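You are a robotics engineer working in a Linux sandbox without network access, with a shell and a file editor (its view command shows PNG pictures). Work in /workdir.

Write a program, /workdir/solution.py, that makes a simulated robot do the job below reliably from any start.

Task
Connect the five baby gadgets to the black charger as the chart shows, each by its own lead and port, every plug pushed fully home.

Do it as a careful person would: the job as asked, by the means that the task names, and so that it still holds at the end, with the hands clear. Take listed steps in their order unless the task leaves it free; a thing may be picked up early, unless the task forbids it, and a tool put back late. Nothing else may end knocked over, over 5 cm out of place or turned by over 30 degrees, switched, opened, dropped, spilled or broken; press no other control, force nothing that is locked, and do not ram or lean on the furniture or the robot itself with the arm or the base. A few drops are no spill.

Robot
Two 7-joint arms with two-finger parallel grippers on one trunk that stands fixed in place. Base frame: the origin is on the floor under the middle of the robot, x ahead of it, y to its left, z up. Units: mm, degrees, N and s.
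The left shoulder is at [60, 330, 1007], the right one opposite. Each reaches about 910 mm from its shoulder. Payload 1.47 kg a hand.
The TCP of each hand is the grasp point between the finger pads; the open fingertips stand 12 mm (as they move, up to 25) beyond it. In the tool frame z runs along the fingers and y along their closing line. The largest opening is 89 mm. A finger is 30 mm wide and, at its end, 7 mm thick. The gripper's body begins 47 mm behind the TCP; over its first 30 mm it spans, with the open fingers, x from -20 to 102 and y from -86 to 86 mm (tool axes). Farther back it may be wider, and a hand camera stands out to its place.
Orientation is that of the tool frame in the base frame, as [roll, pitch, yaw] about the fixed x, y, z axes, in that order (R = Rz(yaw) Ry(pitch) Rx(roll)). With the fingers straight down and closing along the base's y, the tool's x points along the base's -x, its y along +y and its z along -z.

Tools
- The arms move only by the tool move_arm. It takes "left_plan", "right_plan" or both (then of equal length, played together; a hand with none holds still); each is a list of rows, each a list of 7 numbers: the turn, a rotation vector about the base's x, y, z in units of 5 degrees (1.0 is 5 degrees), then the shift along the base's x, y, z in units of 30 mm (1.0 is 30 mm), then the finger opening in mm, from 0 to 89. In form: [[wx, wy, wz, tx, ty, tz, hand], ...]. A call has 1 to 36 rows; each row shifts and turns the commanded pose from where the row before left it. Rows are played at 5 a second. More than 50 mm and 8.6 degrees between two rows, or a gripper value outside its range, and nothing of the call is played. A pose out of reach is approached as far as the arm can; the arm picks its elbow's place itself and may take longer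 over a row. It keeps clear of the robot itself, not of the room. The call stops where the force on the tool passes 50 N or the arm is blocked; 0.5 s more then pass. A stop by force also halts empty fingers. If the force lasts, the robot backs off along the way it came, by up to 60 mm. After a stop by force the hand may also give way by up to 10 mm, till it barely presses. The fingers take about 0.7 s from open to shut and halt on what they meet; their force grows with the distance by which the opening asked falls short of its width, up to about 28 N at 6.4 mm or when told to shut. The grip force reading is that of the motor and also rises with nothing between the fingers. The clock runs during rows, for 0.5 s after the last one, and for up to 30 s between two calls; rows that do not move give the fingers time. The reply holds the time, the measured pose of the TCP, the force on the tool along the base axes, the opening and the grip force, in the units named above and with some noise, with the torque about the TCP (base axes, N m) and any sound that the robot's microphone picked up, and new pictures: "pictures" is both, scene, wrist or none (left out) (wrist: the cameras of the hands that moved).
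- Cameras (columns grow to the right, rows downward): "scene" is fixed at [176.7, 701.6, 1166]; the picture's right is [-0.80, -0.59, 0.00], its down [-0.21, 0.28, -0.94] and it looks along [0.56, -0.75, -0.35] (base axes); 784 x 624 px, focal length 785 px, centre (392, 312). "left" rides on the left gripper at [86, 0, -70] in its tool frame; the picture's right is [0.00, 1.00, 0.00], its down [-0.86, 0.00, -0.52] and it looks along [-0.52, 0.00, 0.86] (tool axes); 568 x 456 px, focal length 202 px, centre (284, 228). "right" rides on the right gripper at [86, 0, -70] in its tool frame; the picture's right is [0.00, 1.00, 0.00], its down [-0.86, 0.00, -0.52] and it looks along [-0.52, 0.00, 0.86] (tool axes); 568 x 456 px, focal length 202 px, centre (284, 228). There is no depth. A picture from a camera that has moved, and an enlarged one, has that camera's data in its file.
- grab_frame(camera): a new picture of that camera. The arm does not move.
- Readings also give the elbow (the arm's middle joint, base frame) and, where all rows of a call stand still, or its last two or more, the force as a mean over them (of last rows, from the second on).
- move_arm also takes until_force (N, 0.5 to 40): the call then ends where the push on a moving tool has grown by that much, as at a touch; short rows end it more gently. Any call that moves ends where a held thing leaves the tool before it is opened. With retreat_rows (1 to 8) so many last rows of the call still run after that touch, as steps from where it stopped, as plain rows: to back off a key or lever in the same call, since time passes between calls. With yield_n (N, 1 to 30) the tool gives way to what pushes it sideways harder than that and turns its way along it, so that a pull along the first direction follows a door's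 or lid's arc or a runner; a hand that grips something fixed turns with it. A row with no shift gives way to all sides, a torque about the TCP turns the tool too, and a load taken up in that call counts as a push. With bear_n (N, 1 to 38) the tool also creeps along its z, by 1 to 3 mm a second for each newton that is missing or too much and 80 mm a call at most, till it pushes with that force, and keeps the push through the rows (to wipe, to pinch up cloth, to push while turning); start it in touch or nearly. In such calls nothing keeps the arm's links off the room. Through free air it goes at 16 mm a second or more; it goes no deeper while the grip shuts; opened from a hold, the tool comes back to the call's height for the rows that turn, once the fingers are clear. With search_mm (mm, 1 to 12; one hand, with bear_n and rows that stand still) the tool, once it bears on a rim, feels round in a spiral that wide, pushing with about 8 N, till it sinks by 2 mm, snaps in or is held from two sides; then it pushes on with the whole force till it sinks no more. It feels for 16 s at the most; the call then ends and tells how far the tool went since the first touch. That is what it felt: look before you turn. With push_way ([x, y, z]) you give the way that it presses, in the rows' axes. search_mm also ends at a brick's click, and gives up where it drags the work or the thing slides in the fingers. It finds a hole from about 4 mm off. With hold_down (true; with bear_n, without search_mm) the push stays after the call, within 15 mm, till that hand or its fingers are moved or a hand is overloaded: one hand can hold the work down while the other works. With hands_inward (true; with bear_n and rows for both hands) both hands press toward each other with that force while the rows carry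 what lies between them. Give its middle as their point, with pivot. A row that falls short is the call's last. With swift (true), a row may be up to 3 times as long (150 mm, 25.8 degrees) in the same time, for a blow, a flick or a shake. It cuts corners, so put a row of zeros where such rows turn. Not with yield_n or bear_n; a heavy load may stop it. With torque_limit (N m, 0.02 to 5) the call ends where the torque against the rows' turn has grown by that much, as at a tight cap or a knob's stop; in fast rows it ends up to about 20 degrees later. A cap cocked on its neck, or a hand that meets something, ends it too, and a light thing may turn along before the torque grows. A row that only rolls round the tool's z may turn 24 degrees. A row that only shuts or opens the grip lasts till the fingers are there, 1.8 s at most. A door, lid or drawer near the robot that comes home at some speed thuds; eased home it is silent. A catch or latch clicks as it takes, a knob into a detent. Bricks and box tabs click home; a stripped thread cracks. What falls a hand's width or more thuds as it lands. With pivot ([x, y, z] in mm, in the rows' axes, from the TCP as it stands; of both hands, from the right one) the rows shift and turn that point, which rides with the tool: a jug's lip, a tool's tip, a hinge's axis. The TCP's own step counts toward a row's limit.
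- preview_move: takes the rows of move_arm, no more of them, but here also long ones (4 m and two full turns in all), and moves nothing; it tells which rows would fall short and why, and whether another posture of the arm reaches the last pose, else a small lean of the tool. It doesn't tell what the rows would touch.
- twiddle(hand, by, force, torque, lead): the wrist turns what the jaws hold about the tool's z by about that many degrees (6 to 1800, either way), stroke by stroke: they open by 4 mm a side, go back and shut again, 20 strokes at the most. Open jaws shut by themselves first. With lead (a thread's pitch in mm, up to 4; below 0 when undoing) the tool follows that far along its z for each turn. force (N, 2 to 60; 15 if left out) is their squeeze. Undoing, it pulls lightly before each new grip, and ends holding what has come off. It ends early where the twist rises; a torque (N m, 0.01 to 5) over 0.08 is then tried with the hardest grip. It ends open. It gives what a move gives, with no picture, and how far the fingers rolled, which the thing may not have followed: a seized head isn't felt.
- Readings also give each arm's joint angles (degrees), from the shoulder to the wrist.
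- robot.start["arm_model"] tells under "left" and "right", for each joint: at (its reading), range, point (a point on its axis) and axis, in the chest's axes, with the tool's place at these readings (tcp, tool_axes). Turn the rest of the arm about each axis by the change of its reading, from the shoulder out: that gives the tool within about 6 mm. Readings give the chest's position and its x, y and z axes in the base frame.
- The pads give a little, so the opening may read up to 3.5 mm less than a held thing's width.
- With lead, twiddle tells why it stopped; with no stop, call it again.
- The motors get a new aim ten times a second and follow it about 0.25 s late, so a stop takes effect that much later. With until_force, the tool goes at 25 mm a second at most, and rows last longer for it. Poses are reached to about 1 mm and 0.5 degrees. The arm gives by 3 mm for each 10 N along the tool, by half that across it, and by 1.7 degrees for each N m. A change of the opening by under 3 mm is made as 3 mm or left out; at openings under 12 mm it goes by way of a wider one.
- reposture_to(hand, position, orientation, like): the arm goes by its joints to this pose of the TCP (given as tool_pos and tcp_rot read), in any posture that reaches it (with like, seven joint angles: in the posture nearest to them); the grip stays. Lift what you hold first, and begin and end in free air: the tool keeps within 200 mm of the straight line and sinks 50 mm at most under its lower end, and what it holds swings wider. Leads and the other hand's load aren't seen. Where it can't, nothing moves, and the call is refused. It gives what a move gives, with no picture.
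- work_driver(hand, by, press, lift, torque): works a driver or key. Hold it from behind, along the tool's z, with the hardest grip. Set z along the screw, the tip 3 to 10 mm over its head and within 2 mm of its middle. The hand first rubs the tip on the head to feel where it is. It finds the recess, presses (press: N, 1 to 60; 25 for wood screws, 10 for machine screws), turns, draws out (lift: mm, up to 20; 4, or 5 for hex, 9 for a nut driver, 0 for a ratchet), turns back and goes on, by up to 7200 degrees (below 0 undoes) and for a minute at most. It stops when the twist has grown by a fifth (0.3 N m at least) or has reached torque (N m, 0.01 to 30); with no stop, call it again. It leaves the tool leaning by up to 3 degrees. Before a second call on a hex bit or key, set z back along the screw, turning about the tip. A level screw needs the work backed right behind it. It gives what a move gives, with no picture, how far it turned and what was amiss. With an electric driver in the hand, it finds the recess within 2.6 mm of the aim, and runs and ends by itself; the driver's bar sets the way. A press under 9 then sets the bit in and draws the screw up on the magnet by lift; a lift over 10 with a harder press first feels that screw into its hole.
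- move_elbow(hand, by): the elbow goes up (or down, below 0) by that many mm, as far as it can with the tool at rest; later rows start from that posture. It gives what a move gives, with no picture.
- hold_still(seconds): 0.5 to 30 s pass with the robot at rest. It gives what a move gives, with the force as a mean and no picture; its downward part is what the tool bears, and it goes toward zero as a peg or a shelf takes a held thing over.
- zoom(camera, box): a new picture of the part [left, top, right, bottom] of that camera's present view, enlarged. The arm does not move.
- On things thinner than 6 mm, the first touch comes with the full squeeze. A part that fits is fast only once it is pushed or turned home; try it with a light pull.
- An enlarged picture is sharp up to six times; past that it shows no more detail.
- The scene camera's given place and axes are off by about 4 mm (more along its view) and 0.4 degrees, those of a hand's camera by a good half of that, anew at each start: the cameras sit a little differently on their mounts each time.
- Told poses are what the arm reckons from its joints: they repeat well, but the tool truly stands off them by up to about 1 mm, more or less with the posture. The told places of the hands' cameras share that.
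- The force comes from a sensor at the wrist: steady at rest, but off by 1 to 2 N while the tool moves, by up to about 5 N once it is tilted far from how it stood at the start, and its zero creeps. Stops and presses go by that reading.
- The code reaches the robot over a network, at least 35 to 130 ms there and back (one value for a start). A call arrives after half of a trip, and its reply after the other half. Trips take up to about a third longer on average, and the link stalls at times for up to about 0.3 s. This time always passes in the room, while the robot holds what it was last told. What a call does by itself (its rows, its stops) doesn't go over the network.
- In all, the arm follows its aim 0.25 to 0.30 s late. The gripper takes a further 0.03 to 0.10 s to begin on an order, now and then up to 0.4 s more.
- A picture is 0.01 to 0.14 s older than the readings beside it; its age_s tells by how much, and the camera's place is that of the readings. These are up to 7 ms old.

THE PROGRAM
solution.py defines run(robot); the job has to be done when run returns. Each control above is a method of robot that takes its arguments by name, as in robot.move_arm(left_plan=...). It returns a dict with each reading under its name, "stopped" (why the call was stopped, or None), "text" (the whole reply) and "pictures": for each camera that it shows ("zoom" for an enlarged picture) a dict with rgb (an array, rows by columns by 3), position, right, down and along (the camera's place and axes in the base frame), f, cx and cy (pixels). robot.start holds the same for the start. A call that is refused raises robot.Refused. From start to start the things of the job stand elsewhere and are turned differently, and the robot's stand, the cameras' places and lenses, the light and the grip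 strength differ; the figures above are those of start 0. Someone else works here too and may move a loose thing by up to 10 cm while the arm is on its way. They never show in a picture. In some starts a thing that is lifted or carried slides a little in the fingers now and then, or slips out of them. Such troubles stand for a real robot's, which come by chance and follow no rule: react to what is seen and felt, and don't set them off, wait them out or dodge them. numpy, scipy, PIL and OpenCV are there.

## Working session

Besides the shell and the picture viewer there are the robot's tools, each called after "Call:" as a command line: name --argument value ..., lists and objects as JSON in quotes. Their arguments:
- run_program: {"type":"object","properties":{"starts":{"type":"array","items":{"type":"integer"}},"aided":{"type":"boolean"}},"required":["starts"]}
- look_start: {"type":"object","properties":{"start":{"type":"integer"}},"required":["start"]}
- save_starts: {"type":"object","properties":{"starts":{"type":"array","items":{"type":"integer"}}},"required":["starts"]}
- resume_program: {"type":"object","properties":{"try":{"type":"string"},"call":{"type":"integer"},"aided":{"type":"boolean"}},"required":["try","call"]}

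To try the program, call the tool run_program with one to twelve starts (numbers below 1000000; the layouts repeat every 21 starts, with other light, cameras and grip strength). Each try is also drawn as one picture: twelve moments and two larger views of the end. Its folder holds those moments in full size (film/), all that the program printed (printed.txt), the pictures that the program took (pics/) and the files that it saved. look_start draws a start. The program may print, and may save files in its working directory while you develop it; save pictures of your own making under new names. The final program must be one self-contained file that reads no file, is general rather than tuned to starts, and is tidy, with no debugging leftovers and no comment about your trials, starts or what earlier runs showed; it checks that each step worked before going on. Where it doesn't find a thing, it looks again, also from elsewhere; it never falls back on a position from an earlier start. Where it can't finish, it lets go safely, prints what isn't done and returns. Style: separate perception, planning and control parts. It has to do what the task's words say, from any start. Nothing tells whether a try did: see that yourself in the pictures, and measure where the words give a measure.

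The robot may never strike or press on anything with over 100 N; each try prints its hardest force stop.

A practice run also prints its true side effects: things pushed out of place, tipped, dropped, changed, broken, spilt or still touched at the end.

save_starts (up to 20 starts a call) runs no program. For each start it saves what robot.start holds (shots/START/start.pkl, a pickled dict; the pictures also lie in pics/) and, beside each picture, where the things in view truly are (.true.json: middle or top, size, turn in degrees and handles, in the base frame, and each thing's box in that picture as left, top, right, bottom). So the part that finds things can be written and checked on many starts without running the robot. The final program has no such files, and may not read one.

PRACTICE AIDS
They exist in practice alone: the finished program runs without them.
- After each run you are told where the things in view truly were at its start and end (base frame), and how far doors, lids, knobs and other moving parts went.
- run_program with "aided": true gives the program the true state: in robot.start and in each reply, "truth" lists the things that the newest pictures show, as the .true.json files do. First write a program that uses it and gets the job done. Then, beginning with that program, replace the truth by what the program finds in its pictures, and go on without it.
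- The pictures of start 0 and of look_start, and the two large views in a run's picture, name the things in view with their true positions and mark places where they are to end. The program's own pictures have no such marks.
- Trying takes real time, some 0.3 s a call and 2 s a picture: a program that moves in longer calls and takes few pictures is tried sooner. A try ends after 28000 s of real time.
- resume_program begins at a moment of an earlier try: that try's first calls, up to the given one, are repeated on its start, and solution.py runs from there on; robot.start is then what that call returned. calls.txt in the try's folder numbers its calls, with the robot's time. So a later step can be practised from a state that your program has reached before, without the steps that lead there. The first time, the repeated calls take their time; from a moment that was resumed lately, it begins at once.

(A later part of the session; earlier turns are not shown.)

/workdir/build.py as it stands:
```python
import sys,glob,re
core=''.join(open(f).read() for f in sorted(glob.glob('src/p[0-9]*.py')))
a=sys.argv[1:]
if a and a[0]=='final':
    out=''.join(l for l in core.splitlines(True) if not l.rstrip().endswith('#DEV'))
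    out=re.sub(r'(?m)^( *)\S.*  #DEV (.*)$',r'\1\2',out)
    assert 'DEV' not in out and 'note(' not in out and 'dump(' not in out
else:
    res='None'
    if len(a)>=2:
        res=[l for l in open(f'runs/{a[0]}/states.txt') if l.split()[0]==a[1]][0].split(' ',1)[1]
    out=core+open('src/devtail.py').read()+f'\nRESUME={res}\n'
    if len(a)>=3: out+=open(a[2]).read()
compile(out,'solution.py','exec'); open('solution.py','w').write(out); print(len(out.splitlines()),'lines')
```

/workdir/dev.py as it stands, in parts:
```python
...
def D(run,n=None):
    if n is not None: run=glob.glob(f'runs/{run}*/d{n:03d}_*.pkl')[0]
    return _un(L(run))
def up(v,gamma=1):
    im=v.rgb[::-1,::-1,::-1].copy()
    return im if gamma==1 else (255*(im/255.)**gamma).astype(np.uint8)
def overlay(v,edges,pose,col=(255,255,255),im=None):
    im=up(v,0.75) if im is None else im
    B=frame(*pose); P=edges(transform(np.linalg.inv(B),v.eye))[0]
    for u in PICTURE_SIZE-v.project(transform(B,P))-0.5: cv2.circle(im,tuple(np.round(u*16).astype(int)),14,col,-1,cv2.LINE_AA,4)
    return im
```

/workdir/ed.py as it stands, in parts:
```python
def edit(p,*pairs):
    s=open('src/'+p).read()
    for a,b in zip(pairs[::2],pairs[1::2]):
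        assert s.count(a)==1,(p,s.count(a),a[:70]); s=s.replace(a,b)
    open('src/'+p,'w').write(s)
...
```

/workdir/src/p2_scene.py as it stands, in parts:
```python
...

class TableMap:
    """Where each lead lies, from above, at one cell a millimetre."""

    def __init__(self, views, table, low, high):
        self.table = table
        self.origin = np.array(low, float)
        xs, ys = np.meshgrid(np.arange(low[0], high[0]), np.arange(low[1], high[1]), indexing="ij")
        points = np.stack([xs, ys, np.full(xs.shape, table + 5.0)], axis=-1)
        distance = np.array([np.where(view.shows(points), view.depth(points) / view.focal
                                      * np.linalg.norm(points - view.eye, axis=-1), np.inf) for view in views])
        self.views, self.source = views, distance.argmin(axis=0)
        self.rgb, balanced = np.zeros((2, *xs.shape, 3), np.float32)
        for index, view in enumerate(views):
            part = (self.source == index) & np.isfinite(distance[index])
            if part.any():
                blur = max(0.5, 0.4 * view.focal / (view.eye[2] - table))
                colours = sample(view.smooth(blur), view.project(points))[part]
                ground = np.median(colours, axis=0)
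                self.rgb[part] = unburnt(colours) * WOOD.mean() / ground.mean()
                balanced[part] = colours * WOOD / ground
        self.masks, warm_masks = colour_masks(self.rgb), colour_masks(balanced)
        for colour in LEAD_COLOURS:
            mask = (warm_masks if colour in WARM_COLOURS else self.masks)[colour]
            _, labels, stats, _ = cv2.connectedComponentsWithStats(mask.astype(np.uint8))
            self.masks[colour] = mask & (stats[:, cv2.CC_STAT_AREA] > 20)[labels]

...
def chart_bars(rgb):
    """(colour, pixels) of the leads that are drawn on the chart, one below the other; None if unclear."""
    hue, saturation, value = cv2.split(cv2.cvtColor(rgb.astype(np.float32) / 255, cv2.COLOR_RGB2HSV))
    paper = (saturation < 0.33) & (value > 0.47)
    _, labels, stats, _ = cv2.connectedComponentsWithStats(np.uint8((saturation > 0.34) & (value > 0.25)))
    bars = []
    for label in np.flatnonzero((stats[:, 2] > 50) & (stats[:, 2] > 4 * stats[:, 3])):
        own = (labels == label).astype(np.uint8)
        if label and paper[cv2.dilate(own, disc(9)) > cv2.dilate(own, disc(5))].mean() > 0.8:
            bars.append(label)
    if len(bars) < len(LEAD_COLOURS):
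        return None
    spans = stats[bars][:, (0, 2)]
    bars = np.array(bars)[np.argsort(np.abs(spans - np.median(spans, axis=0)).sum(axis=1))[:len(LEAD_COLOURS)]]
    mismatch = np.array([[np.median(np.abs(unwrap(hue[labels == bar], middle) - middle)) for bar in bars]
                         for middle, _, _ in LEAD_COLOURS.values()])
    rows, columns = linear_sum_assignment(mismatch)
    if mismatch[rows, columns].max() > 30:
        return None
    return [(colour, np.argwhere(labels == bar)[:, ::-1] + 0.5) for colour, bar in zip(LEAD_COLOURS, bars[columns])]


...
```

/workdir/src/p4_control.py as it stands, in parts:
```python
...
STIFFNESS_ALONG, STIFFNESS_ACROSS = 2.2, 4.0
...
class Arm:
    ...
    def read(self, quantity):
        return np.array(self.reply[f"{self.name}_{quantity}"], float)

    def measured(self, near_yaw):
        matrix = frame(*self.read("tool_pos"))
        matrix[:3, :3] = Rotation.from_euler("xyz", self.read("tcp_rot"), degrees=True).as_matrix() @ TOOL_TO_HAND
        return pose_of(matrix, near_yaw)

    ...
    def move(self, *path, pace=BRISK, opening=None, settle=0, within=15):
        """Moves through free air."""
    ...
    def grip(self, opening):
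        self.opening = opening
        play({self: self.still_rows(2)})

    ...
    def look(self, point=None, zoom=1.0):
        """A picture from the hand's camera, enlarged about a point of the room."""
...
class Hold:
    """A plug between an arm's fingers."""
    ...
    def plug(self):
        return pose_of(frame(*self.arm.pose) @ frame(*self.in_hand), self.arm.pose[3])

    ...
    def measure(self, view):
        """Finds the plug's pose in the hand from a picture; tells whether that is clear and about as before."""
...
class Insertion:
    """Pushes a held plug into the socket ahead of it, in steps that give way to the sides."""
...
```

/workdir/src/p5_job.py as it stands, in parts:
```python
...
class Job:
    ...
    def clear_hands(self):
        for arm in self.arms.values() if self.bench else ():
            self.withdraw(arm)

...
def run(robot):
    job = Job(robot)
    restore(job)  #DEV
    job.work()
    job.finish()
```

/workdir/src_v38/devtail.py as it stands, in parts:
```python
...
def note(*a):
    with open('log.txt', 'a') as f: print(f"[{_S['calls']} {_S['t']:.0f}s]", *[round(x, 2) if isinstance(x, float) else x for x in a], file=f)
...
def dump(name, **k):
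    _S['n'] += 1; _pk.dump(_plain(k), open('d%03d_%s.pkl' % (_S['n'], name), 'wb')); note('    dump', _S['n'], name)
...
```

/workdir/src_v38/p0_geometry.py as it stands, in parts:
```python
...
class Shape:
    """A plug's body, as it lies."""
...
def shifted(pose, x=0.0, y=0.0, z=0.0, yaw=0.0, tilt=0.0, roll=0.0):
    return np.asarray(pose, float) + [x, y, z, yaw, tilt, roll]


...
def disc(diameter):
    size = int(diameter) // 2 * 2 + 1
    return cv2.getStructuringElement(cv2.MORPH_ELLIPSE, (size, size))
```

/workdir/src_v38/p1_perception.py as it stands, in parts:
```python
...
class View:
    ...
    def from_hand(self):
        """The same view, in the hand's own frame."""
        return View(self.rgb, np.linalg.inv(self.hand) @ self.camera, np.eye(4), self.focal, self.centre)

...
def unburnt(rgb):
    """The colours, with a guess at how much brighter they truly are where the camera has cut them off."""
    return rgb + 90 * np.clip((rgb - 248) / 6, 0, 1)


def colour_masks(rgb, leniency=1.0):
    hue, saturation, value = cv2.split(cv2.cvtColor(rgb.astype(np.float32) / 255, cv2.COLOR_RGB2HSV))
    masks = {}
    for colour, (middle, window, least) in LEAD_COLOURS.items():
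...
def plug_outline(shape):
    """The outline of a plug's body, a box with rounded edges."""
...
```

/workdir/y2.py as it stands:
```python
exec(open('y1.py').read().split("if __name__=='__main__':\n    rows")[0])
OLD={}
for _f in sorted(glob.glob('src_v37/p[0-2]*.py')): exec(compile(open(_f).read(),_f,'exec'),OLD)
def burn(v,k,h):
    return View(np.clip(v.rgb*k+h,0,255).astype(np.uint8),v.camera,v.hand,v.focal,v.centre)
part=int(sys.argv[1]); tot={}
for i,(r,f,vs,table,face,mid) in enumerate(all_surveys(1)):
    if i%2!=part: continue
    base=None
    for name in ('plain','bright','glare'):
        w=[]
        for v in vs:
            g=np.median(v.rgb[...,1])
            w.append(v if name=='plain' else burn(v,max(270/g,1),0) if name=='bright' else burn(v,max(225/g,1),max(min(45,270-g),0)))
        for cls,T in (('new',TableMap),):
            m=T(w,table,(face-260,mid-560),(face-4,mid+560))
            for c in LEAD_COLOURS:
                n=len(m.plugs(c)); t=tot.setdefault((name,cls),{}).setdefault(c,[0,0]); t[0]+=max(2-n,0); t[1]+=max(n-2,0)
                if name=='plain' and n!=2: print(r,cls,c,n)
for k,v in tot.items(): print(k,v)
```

```bash
cd /workdir; (python t_masks.py 033 > /tmp/m33_before.txt &) ; python y2.py > /tmp/y2_before.txt 2>&1; sleep 5; cat > e.py <<'EOF'
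from ed import *
edit('p1_perception.py','''    return rgb + 90 * np.clip((rgb - 248) / 6, 0, 1)


def colour_masks(rgb, leniency=1.0):
    hue, saturation, value = cv2.split(cv2.cvtColor(rgb.astype(np.float32) / 255, cv2.COLOR_RGB2HSV))
''','''    return rgb + np.float32([90, 45, 110]) * np.clip((rgb - 248) / 6, 0, 1)


def hsv(rgb):
    return cv2.split(cv2.cvtColor(rgb.astype(np.float32) / 255, cv2.COLOR_RGB2HSV))


def colour_masks(rgb, leniency=1.0):
    hue, saturation, value = hsv(rgb)
''')
edit('p2_scene.py','''    hue, saturation, value = cv2.split(cv2.cvtColor(rgb.astype(np.float32) / 255, cv2.COLOR_RGB2HSV))
''','''    hue, saturation, value = hsv(rgb)
''','''class TableMap:
''','''def glossy_yellow(rgb):
    """Where a yellow plug mirrors the light: paler than its cord, but brighter and less red than the wood."""
    hue, saturation, value = hsv(rgb)
    patches = (42 < hue) & (hue < 64) & (saturation > 0.46) & (value > 0.62)
    return cv2.morphologyEx(patches.astype(np.uint8), cv2.MORPH_OPEN, disc(5)) > 0


class TableMap:
''','''colour_masks(balanced)
''','''colour_masks(balanced)
        warm_masks["yellow"] |= glossy_yellow(balanced)
''')
EOF
python e.py; (python t_masks.py 039 > /tmp/m_after.txt; python t_masks.py 033 > /tmp/m33_after.txt) & python y2.py > /tmp/y2_after.txt 2>&1; wait; for f in m_after m33_before m33_after y2_before y2_after; do echo "== $f"; cat /tmp/$f.txt | sed 's/039_start1024[^|]*| //g' | cut -c1-1500; echo; done
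```

```text
== m_after

== m33_before
033_start346/d056 p-1 | 

== m33_after
033_start346/d056 p-1 | 

== y2_before
Traceback (most recent call last):
  File "/workdir/y2.py", line 6, in <module>
    part=int(sys.argv[1]); tot={}
             ~~~~~~~~^^^
IndexError: list index out of range

== y2_after
Traceback (most recent call last):
  File "/workdir/y2.py", line 6, in <module>
    part=int(sys.argv[1]); tot={}
             ~~~~~~~~^^^
IndexError: list index out of range
```

```bash
cd /workdir; cat y2.py; (timeout 500 python y2.py 0 > /tmp/a0.txt 2>&1 &); timeout 500 python y2.py 1 > /tmp/a1.txt 2>&1; sleep 10; tail -12 /tmp/a0.txt /tmp/a1.txt | cut -c1-400; echo 'CAP=560' > e_cap.py; python build.py 039_start1024 296 e_cap.py
```

```text
exec(open('y1.py').read().split("if __name__=='__main__':\n    rows")[0])
OLD={}
for _f in sorted(glob.glob('src_v37/p[0-2]*.py')): exec(compile(open(_f).read(),_f,'exec'),OLD)
def burn(v,k,h):
    return View(np.clip(v.rgb*k+h,0,255).astype(np.uint8),v.camera,v.hand,v.focal,v.centre)
part=int(sys.argv[1]); tot={}
for i,(r,f,vs,table,face,mid) in enumerate(all_surveys(1)):
    if i%2!=part: continue
    base=None
    for name in ('plain','bright','glare'):
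        w=[]
        for v in vs:
            g=np.median(v.rgb[...,1])
            w.append(v if name=='plain' else burn(v,max(270/g,1),0) if name=='bright' else burn(v,max(225/g,1),max(min(45,270-g),0)))
        for cls,T in (('new',TableMap),):
            m=T(w,table,(face-260,mid-560),(face-4,mid+560))
            for c in LEAD_COLOURS:
                n=len(m.plugs(c)); t=tot.setdefault((name,cls),{}).setdefault(c,[0,0]); t[0]+=max(2-n,0); t[1]+=max(n-2,0)
                if name=='plain' and n!=2: print(r,cls,c,n)
for k,v in tot.items(): print(k,v)
2453 lines
tail: option used in invalid context -- 1
```

Call:
resume_program --try "039_start1024" --call 296

```text
start 1024: the program ran to its end; ended at 604 s after 126 calls; force stops 0; side effects: none; picture: runs/040_start1024/film.png
truly, at the start (base frame, mm): yellow lead middle [630.0, 201.0, 743.0]; large yellow plug middle [625.0, 53.0, 746.0], turned 178.0 degrees; small yellow plug middle [635.0, 347.0, 746.0], turned -2.0 degrees; blue lead middle [577.0, 80.0, 743.0]; large blue plug middle [576.0, -132.0, 746.0], turned 176.0 degrees; small blue plug middle [564.0, 292.0, 746.0], turned 3.0 degrees; green lead middle [596.0, 9.0, 744.0]; large green plug middle [539.0, 211.0, 746.0], turned 27.0 degrees; small green plug middle [598.0, -199.0, 746.0], turned 172.0 degrees; red lead middle [633.0, -242.0, 743.0]; large red plug middle [628.0, -95.0, 746.0], turned 2.0 degrees; small red plug middle [637.0, -390.0, 746.0], turned -178.0 degrees; purple lead middle [522.0, -187.0, 743.0]; large purple plug middle [519.0, 36.0, 746.0], turned 1.0 degrees; small purple plug middle [525.0, -408.0, 746.0], turned -179.0 degrees; sound machine middle [711.0, 204.0, 781.0], turned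 -90.0 degrees
truly, at the end (base frame, mm): yellow lead middle [596.0, 158.0, 767.0]; large yellow plug middle [674.0, 105.0, 777.0], turned -90.0 degrees; small yellow plug middle [673.0, 204.0, 777.0], turned -90.0 degrees; blue lead middle [581.0, 190.0, 757.0]; large blue plug middle [674.0, 67.0, 777.0], turned -90.0 degrees; small blue plug middle [675.0, 315.0, 777.0], turned -90.0 degrees; green lead middle [529.0, 221.0, 743.0]; large green plug middle [503.0, 432.0, 746.0], turned 7.0 degrees; small green plug middle [556.0, 11.0, 746.0], turned -172.0 degrees; red lead middle [599.0, -73.0, 765.0]; large red plug middle [674.0, -9.0, 777.0], turned -91.0 degrees; small red plug middle [675.0, -133.0, 777.0], turned -90.0 degrees; purple lead middle [553.0, -195.0, 752.0]; large purple plug middle [674.0, -48.0, 778.0], turned -90.0 degrees; small purple plug middle [525.0, -408.0, 746.0], turned -177.0 degrees; milk warmer middle [727.0, -133.0, 806.0], turned -90.0 degrees
```

```bash
cd /workdir; cat /tmp/a0.txt /tmp/a1.txt | cut -c1-300; grep -v "dump\|fits" runs/040_start1024/log.txt | cut -c1-230 | head -34
```

```text
032_start217 new red 1
036_start355 new blue 1
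038_start355 new blue 1
('plain', 'new') {'yellow': [0, 0], 'red': [1, 0], 'green': [0, 0], 'blue': [2, 0], 'purple': [0, 0]}
('bright', 'new') {'yellow': [4, 0], 'red': [1, 0], 'green': [0, 0], 'blue': [2, 0], 'purple': [0, 0]}
('glare', 'new') {'yellow': [5, 0], 'red': [1, 0], 'green': [1, 0], 'blue': [2, 0], 'purple': [0, 0]}
031_start295 new red 1
037_start355 new blue 1
('plain', 'new') {'yellow': [0, 0], 'red': [1, 0], 'green': [0, 0], 'blue': [1, 0], 'purple': [0, 0]}
('bright', 'new') {'yellow': [2, 0], 'red': [1, 0], 'green': [0, 0], 'blue': [1, 0], 'purple': [0, 0]}
('glare', 'new') {'yellow': [4, 0], 'red': [2, 0], 'green': [3, 0], 'blue': [1, 0], 'purple': [0, 0]}
[0 0s] == checkpoint
[5 448s] survey lg[504, 430, 97]18 sg[554, 9, -85]14 lr[626, -96, 90]19 sr[635, -389, -87]15 lp[518, 31, 90]18 sp[523, -409, -90]14
[5 448s] order [0.8] r:l0.2/s0.8 p:l0.1/s0.5 g:l2.5/s0.5
[5 448s]   options Lg0.84 Lp1.12
[7 455s] pick large red plug left 0.0  tilt 7.0
[14 466s]   touch True 0.34 0.5 [ 0.1 -0.1  0.3] Grasp(pose=array([ 624.3, -104.5,  769.1,   90.9,    7. ,   -8. ]), opening=np.float64(23.835038605760392), cost=np.float64(5.4), over_cord=np.False_)
[17 469s]   held 18.9 was [  6.4  -0.  -24.7  -0.   -8.    8.5] is [  6.8  -0.  -24.4   0.   -8.4   8.8] 0.99
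[23 482s]   held 18.9 was [  6.8  -0.  -24.4   0.   -8.4   8.8] is [  6.9  -0.  -24.3  -0.   -8.1   7.9] 0.96
[23 482s]   socket 1 [ 0.  -1.6 -0.7] 0.92
[25 485s]   aim 50.04 [-0.4 -0.3 -0.4  0.2  0.1  0.1]
[25 485s]   @ before push
[31 490s]   adv 1.5 47.0/0/-0,-0 49.3/-0/-0,-0 51.3/-0/-0,-0 53.8/-0/-0,0 55.4/0/-0,-0 56.8/2/0,-2
[33 492s]   adv 12 57.7/4/-0,-2 58.2/10/2,2
[37 495s]   adv 32.0 59.5/11/2,2 60.3/15/4,2 61.1/16/4,2 63.9/13/2,0*
[40 498s]   push True  65.1/16/2,2* 65.2/19/3,3* e65.2/1/-1,-1 18.9
[43 502s] == checkpoint
[48 505s] survey lg[504, 430, 96]18 sg[555, 9, -84]14 sr[577, -226, -73]14 lp[518, 31, 90]18 sp[523, -409, -91]14
[48 505s] order [0.6] r:s0.0 p:l0.1/s0.5 g:l2.5/s0.5
[48 505s]   options Lp0.91
[49 505s] pick small red plug right 0.0  tilt 12.0
[56 520s]   touch True -0.52 0.5 [-0.3  0.7  0.5] Grasp(pose=array([ 575. , -218.3,  767.6,  -73.6,   12. ,    0. ]), opening=np.float64(26.0), cost=np.float64(0.0), over_cord=np.False_)
[59 522s]   held 14.1 was [  5.    0.  -23.9   0.  -12.8   0. ] is [  5.1  -0.  -23.8  -0.  -12.8   0. ] 1.0
[65 534s]   held 14.1 was [  5.1  -0.  -23.8  -0.  -12.8   0. ] is [  5.1   0.  -23.8  -0.  -13.    0.1] 0.99
[65 534s]   socket 1 [-0.   0.6 -1.4] 0.96
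[67 536s]   aim 50.87 [ 1.3 -0.6  0.5 -0.2  0.2  0.2]
[67 536s]   @ before push
[72 541s]   adv 1.5 49.0/0/-0,-0 51.0/0/0,-0 53.2/0/0,-0 54.9/0/-0,-0 56.2/3/-0,-1
[74 543s]   adv 12 57.2/5/-2,-0 58.2/9/-2,1
[79 547s]   adv 32.0 59.1/12/-2,2 60.1/15/-3,4 60.8/18/-3,4 61.3/20/-3,2 65.1/15/-1,1*
[81 549s]   push True  65.3/19/-2,3* e65.3/4/-2,1 14.1
[84 553s] == checkpoint
[89 555s] survey lg[504, 430, 98]18 sg[554, 9, -84]14 lp[518, 31, 90]18 sp[523, -410, -91]14
[89 555s] order [0.6] p:l0.1/s0.5 g:l2.5/s0.6
[89 555s]   options Lp0.93
```

```bash
cd /workdir; cat > e_stuck.py <<'EOF'

CAP = 520
_work = Job.work
def _stuck_work(self):
    arm = self.arms[1]; arm.opening = 0
    arm.pose = shifted(arm.measured(0), x=1 / STIFFNESS_ALONG)
    hold = Hold(arm, 'red', Shape('large'), np.array([6.6, 0, -24.8, 0, -7.8, 8.5]))
    ins = Insertion(hold, 9.0); ins.unloaded = ins.unloaded + (3, 0, 0); ins.trace = []; ins.rim = 656.7
    note('start', arm.pose, arm.width, arm.read('ft_force'))
    ins.find_opening = lambda: True
    real = ins.push_on; n = [0]
    def push_on(*a):
        n[0] += 1
        return n[0] > 1 and real(*a)
    ins.push_on = push_on
    r = ins.run(); note('result', r, arm.heard_snap, arm.pose)
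    c = [e for e in self.connections if e.colour == 'red' and e.size == 'large'][0]; c.home, c.snapped = True, arm.heard_snap
    arm.grip(26)
    self.clear_hands()
Job.work = _stuck_work
EOF
python build.py 039_start1024 296 e_stuck.py; sed -n 338,342p runs/039_start1024/calls.txt
```

```text
2472 lines
338 499.0 s move_arm
339 499.9 s move_arm
340 501.6 s move_arm
341 502.6 s move_arm
342 503.5 s move_arm
```

Call:
resume_program --try "039_start1024" --call 340

```text
start 1024: the program crashed; ended at 514 s after 10 calls; force stops 0; side effects: chg hub is still touched; picture: runs/041_start1024/film.png
truly, at the start (base frame, mm): yellow lead middle [630.0, 201.0, 743.0]; large yellow plug middle [625.0, 53.0, 746.0], turned 178.0 degrees; small yellow plug middle [635.0, 347.0, 746.0], turned -2.0 degrees; blue lead middle [577.0, 80.0, 743.0]; large blue plug middle [576.0, -132.0, 746.0], turned 176.0 degrees; small blue plug middle [564.0, 292.0, 746.0], turned 3.0 degrees; green lead middle [596.0, 9.0, 744.0]; large green plug middle [539.0, 211.0, 746.0], turned 27.0 degrees; small green plug middle [598.0, -199.0, 746.0], turned 172.0 degrees; red lead middle [633.0, -242.0, 743.0]; large red plug middle [628.0, -95.0, 746.0], turned 2.0 degrees; small red plug middle [637.0, -390.0, 746.0], turned -178.0 degrees; purple lead middle [522.0, -187.0, 743.0]; large purple plug middle [519.0, 36.0, 746.0], turned 1.0 degrees; small purple plug middle [525.0, -408.0, 746.0], turned -179.0 degrees; sound machine middle [711.0, 204.0, 781.0], turned -90.0 degrees
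truly, at the end (base frame, mm): yellow lead middle [596.0, 158.0, 767.0]; large yellow plug middle [674.0, 105.0, 777.0], turned -90.0 degrees; small yellow plug middle [673.0, 204.0, 777.0], turned -90.0 degrees; blue lead middle [581.0, 190.0, 757.0]; large blue plug middle [674.0, 67.0, 777.0], turned -90.0 degrees; small blue plug middle [675.0, 315.0, 777.0], turned -90.0 degrees; green lead middle [529.0, 221.0, 743.0]; large green plug middle [503.0, 432.0, 746.0], turned 7.0 degrees; small green plug middle [556.0, 12.0, 746.0], turned -172.0 degrees; red lead middle [579.0, -90.0, 745.0]; large red plug middle [668.0, -9.0, 769.0], turned -90.0 degrees; small red plug middle [579.0, -226.0, 746.0], turned -164.0 degrees; purple lead middle [522.0, -187.0, 743.0]; large purple plug middle [519.0, 36.0, 746.0], turned 1.0 degrees; small purple plug middle [525.0, -408.0, 746.0], turned -179.0 degrees; five-port charger middle [727.0, 29.0, 777.0], turned -90.0 degrees
Traceback (most recent call last):
  File "solution.py", line 2446, in run
    try: _run(p)
         ~~~~^^^
  File "solution.py", line 2391, in run
    job.work()
    ~~~~~~~~^^
  File "solution.py", line 2468, in _stuck_work
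    r = ins.run(); note('result', r, arm.heard_snap, arm.pose)
  File "solution.py", line 1818, in run
    if self.push_on(HARDEST_GRIPPED_PUSH, self.tip_length + 20):
       ~~~~~~~~~~~~^^^^^^^^^^^^^^^^^^^^^^^^^^^^^^^^^^^^^^^^^^^^
  File "solution.py", line 2466, in push_on
    return n[0] > 1 and real(*a)
                        ~~~~^^^^
  File "solution.py", line 1778, in push_on
    self.advance(force, travel)
    ~~~~~~~~~~~~^^^^^^^^^^^^^^^
  File "solution.py", line 1750, in advance
    self.step(2.2)
    ~~~~~~~~~^^^^^
  File "solution.py", line 1737, in step
    self.arm.press(shifted(self.arm.pose, ahead, *give))
    ~~~~~~~~~~~~~~^^^^^^^^^^^^^^^^^^^^^^^^^^^^^^^^^^^^^^
  File "solution.py", line 1599, in press
    raise Setback(f"the {self.name} hand was stopped")
<run_path>.Setback: the left hand was stopped
```

```bash
cd /workdir; cut -c1-400 runs/041_start1024/log.txt | head -12; tail -12 runs/041_start1024/calls.txt; ls runs/041_start1024/film
```

```text
[0 0s] start [664.   -7.2 802.6  -2.3   4.7  -7.6] 18.5 [-2.4  0.3  0.5]
[3 507s]   again 17.8
[10 514s]   press stopped stopped in row 1 (left hand): the held thing left the tool; the commanded pose is now the measured one
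[10 514s] Traceback (most recent call last):
  File "solution.py", line 2446, in run
    try: _run(p)
         ~~~~^^^
  File "solution.py", line 2391, in run
    job.work()
    ~~~~~~~~^^
  File "solution.py", line 2468, in _stuck_work
    r = ins.run(); note('result', r, arm.heard_snap, arm.pose)
339 500.1 s move_arm
340 501.7 s move_arm
341 503.1 s move_arm
342 504.5 s move_arm
343 506.6 s move_arm
344 507.5 s move_arm
345 508.4 s move_arm
346 509.3 s move_arm
347 510.2 s move_arm
348 511.1 s move_arm
349 511.9 s move_arm
350 513.5 s move_arm
00_443s.png
01_443s.png
02_467s.png
03_467s.png
04_467s.png
05_467s.png
06_492s.png
07_492s.png
08_492s.png
09_492s.png
10_514s.png
11_514s.png
```

View /workdir/runs/041_start1024/film.png

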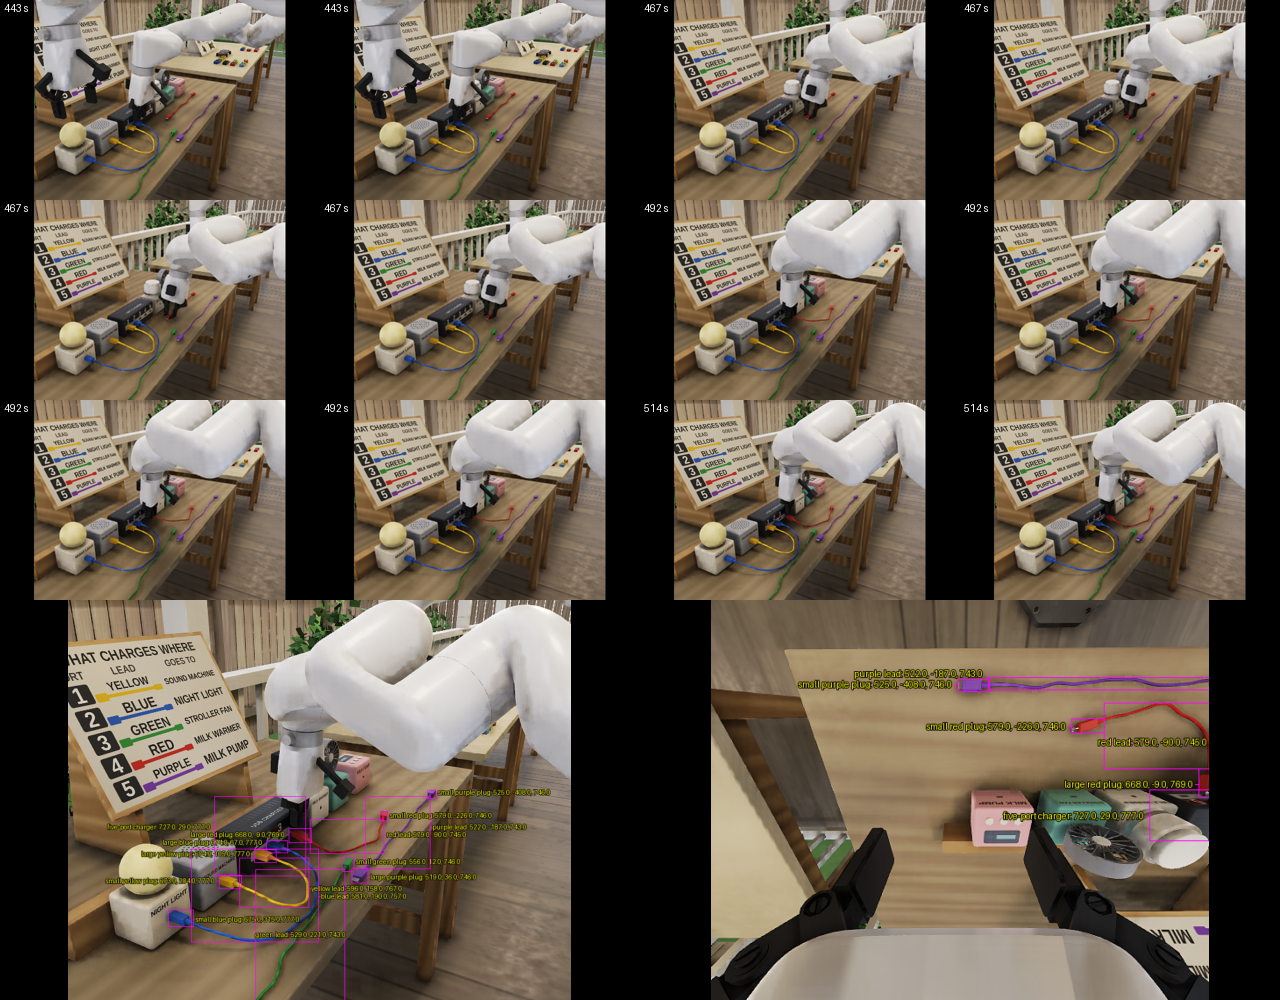

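```bash
cd /workdir; cat > e_head.py <<'EOF'

def _setup(self):
    arm = self.arms[1]; arm.opening = 0
    arm.pose = shifted(arm.measured(0), x=1 / STIFFNESS_ALONG)
    hold = Hold(arm, 'red', Shape('large'), np.array([6.6, 0, -24.8, 0, -7.8, 8.5]))
    ins = Insertion(hold, 9.0); ins.unloaded = ins.unloaded + (3, 0, 0); ins.trace = []; ins.rim = 656.7
    note('start', arm.pose, arm.width, arm.read('ft_force'), arm.read('ft_torque'))
    return arm, hold, ins
EOF
cat e_head.py > e_stuck.py; cat >> e_stuck.py <<'EOF'
def _w(self):
    arm, hold, ins = _setup(self)
    view = arm.look(hold.plug[:3], 4.6); note(hold.measure(view), hold.plug, hold.sticks_out)
    r = self.arms[-1]
    r.move(np.array([600, -230, 850, 60, 50, 0.]), np.array([600, -130, 800, 60, 55, 0.]))
    dump('side', view=r.look((675, -8, 777), 4))
Job.work = _w
EOF
python build.py 039_start1024 296 e_stuck.py
```

```text
2467 lines
```

Call:
resume_program --try "039_start1024" --call 340

```text
start 1024: the program crashed; ended at 507 s after 3 calls; force stops 0; side effects: chg red lead a is still touched; picture: runs/042_start1024/film.png
truly, at the start (base frame, mm): yellow lead middle [630.0, 201.0, 743.0]; large yellow plug middle [625.0, 53.0, 746.0], turned 178.0 degrees; small yellow plug middle [635.0, 347.0, 746.0], turned -2.0 degrees; blue lead middle [577.0, 80.0, 743.0]; large blue plug middle [576.0, -132.0, 746.0], turned 176.0 degrees; small blue plug middle [564.0, 292.0, 746.0], turned 3.0 degrees; green lead middle [596.0, 9.0, 744.0]; large green plug middle [539.0, 211.0, 746.0], turned 27.0 degrees; small green plug middle [598.0, -199.0, 746.0], turned 172.0 degrees; red lead middle [633.0, -242.0, 743.0]; large red plug middle [628.0, -95.0, 746.0], turned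 2.0 degrees; small red plug middle [637.0, -390.0, 746.0], turned -178.0 degrees; purple lead middle [522.0, -187.0, 743.0]; large purple plug middle [519.0, 36.0, 746.0], turned 1.0 degrees; small purple plug middle [525.0, -408.0, 746.0], turned -179.0 degrees; sound machine middle [711.0, 204.0, 781.0], turned -90.0 degrees
truly, at the end (base frame, mm): yellow lead middle [596.0, 158.0, 767.0]; large yellow plug middle [674.0, 105.0, 777.0], turned -90.0 degrees; small yellow plug middle [673.0, 204.0, 777.0], turned -90.0 degrees; blue lead middle [581.0, 190.0, 757.0]; large blue plug middle [674.0, 67.0, 777.0], turned -90.0 degrees; small blue plug middle [675.0, 315.0, 777.0], turned -90.0 degrees; green lead middle [529.0, 221.0, 743.0]; large green plug middle [503.0, 432.0, 746.0], turned 7.0 degrees; small green plug middle [556.0, 12.0, 746.0], turned -172.0 degrees; red lead middle [579.0, -89.0, 756.0]; large red plug middle [668.0, -9.0, 778.0], turned -92.0 degrees; small red plug middle [579.0, -226.0, 746.0], turned -162.0 degrees; purple lead middle [522.0, -187.0, 743.0]; large purple plug middle [519.0, 36.0, 746.0], turned 1.0 degrees; small purple plug middle [525.0, -408.0, 746.0], turned -179.0 degrees; five-port charger middle [727.0, 29.0, 777.0], turned -90.0 degrees
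Traceback (most recent call last):
  File "solution.py", line 2446, in run
    try: _run(p)
         ~~~~^^^
  File "solution.py", line 2391, in run
    job.work()
    ~~~~~~~~^^
  File "solution.py", line 2465, in _w
    r.move(np.array([600, -230, 850, 60, 50, 0.]), np.array([600, -130, 800, 60, 55, 0.]))
    ~~~~~~^^^^^^^^^^^^^^^^^^^^^^^^^^^^^^^^^^^^^^^^^^^^^^^^^^^^^^^^^^^^^^^^^^^^^^^^^^^^^^^^
  File "solution.py", line 1592, in move
    raise Setback(f"the {self.name} hand did not get where it should")
<run_path>.Setback: the right hand did not get where it should
```

```bash
cd /workdir; cut -c1-300 runs/042_start1024/log.txt | head -6; cat > t.py <<'EOF'
from dev import *
d=D('042_start1024',1); m=D('039_start1024',31)['view']
cv2.imwrite('v/a.png',np.hstack([up(d['view'],.7),overlay(d['view'].from_hand(),plug_outline(Shape('large')),d['pose']),up(m,.7)]))
EOF
python t.py
```

```text
[0 0s] start [664.   -7.2 802.6  -2.3   4.7  -7.6] 18.5 [-2.4  0.3  0.5] [0.  0.1 0. ]
[1 0s]   held 18.5 was [  6.6   0.  -24.8   0.   -7.8   8.5] is [  4.9   0.  -26.1   0.   -7.2   4.7] 0.91
[1 0s]     dump 1 held
[1 0s] False [670.9 -10.9 777.2  -1.9  -2.5  -2.9] 4.16
[2 506s]   short right [ 600. -130.  800.   60.   55.    0.] [  11.7 -169.8   88.8  -20.2  -23.4   -0.2] None [-0.4  1.   0.4] [ -78.8   90.1   97.9  122.4  -88.3   65.2 -175.6]
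[3 506s]   short right [ 600. -130.  800.   60.   55.    0.] [  11.8 -169.8   88.8  -20.2  -23.4   -0.2] None [-0.5  0.8  0.4] [ -78.8   90.1   97.9  122.4  -88.3   65.2 -175.6]
```

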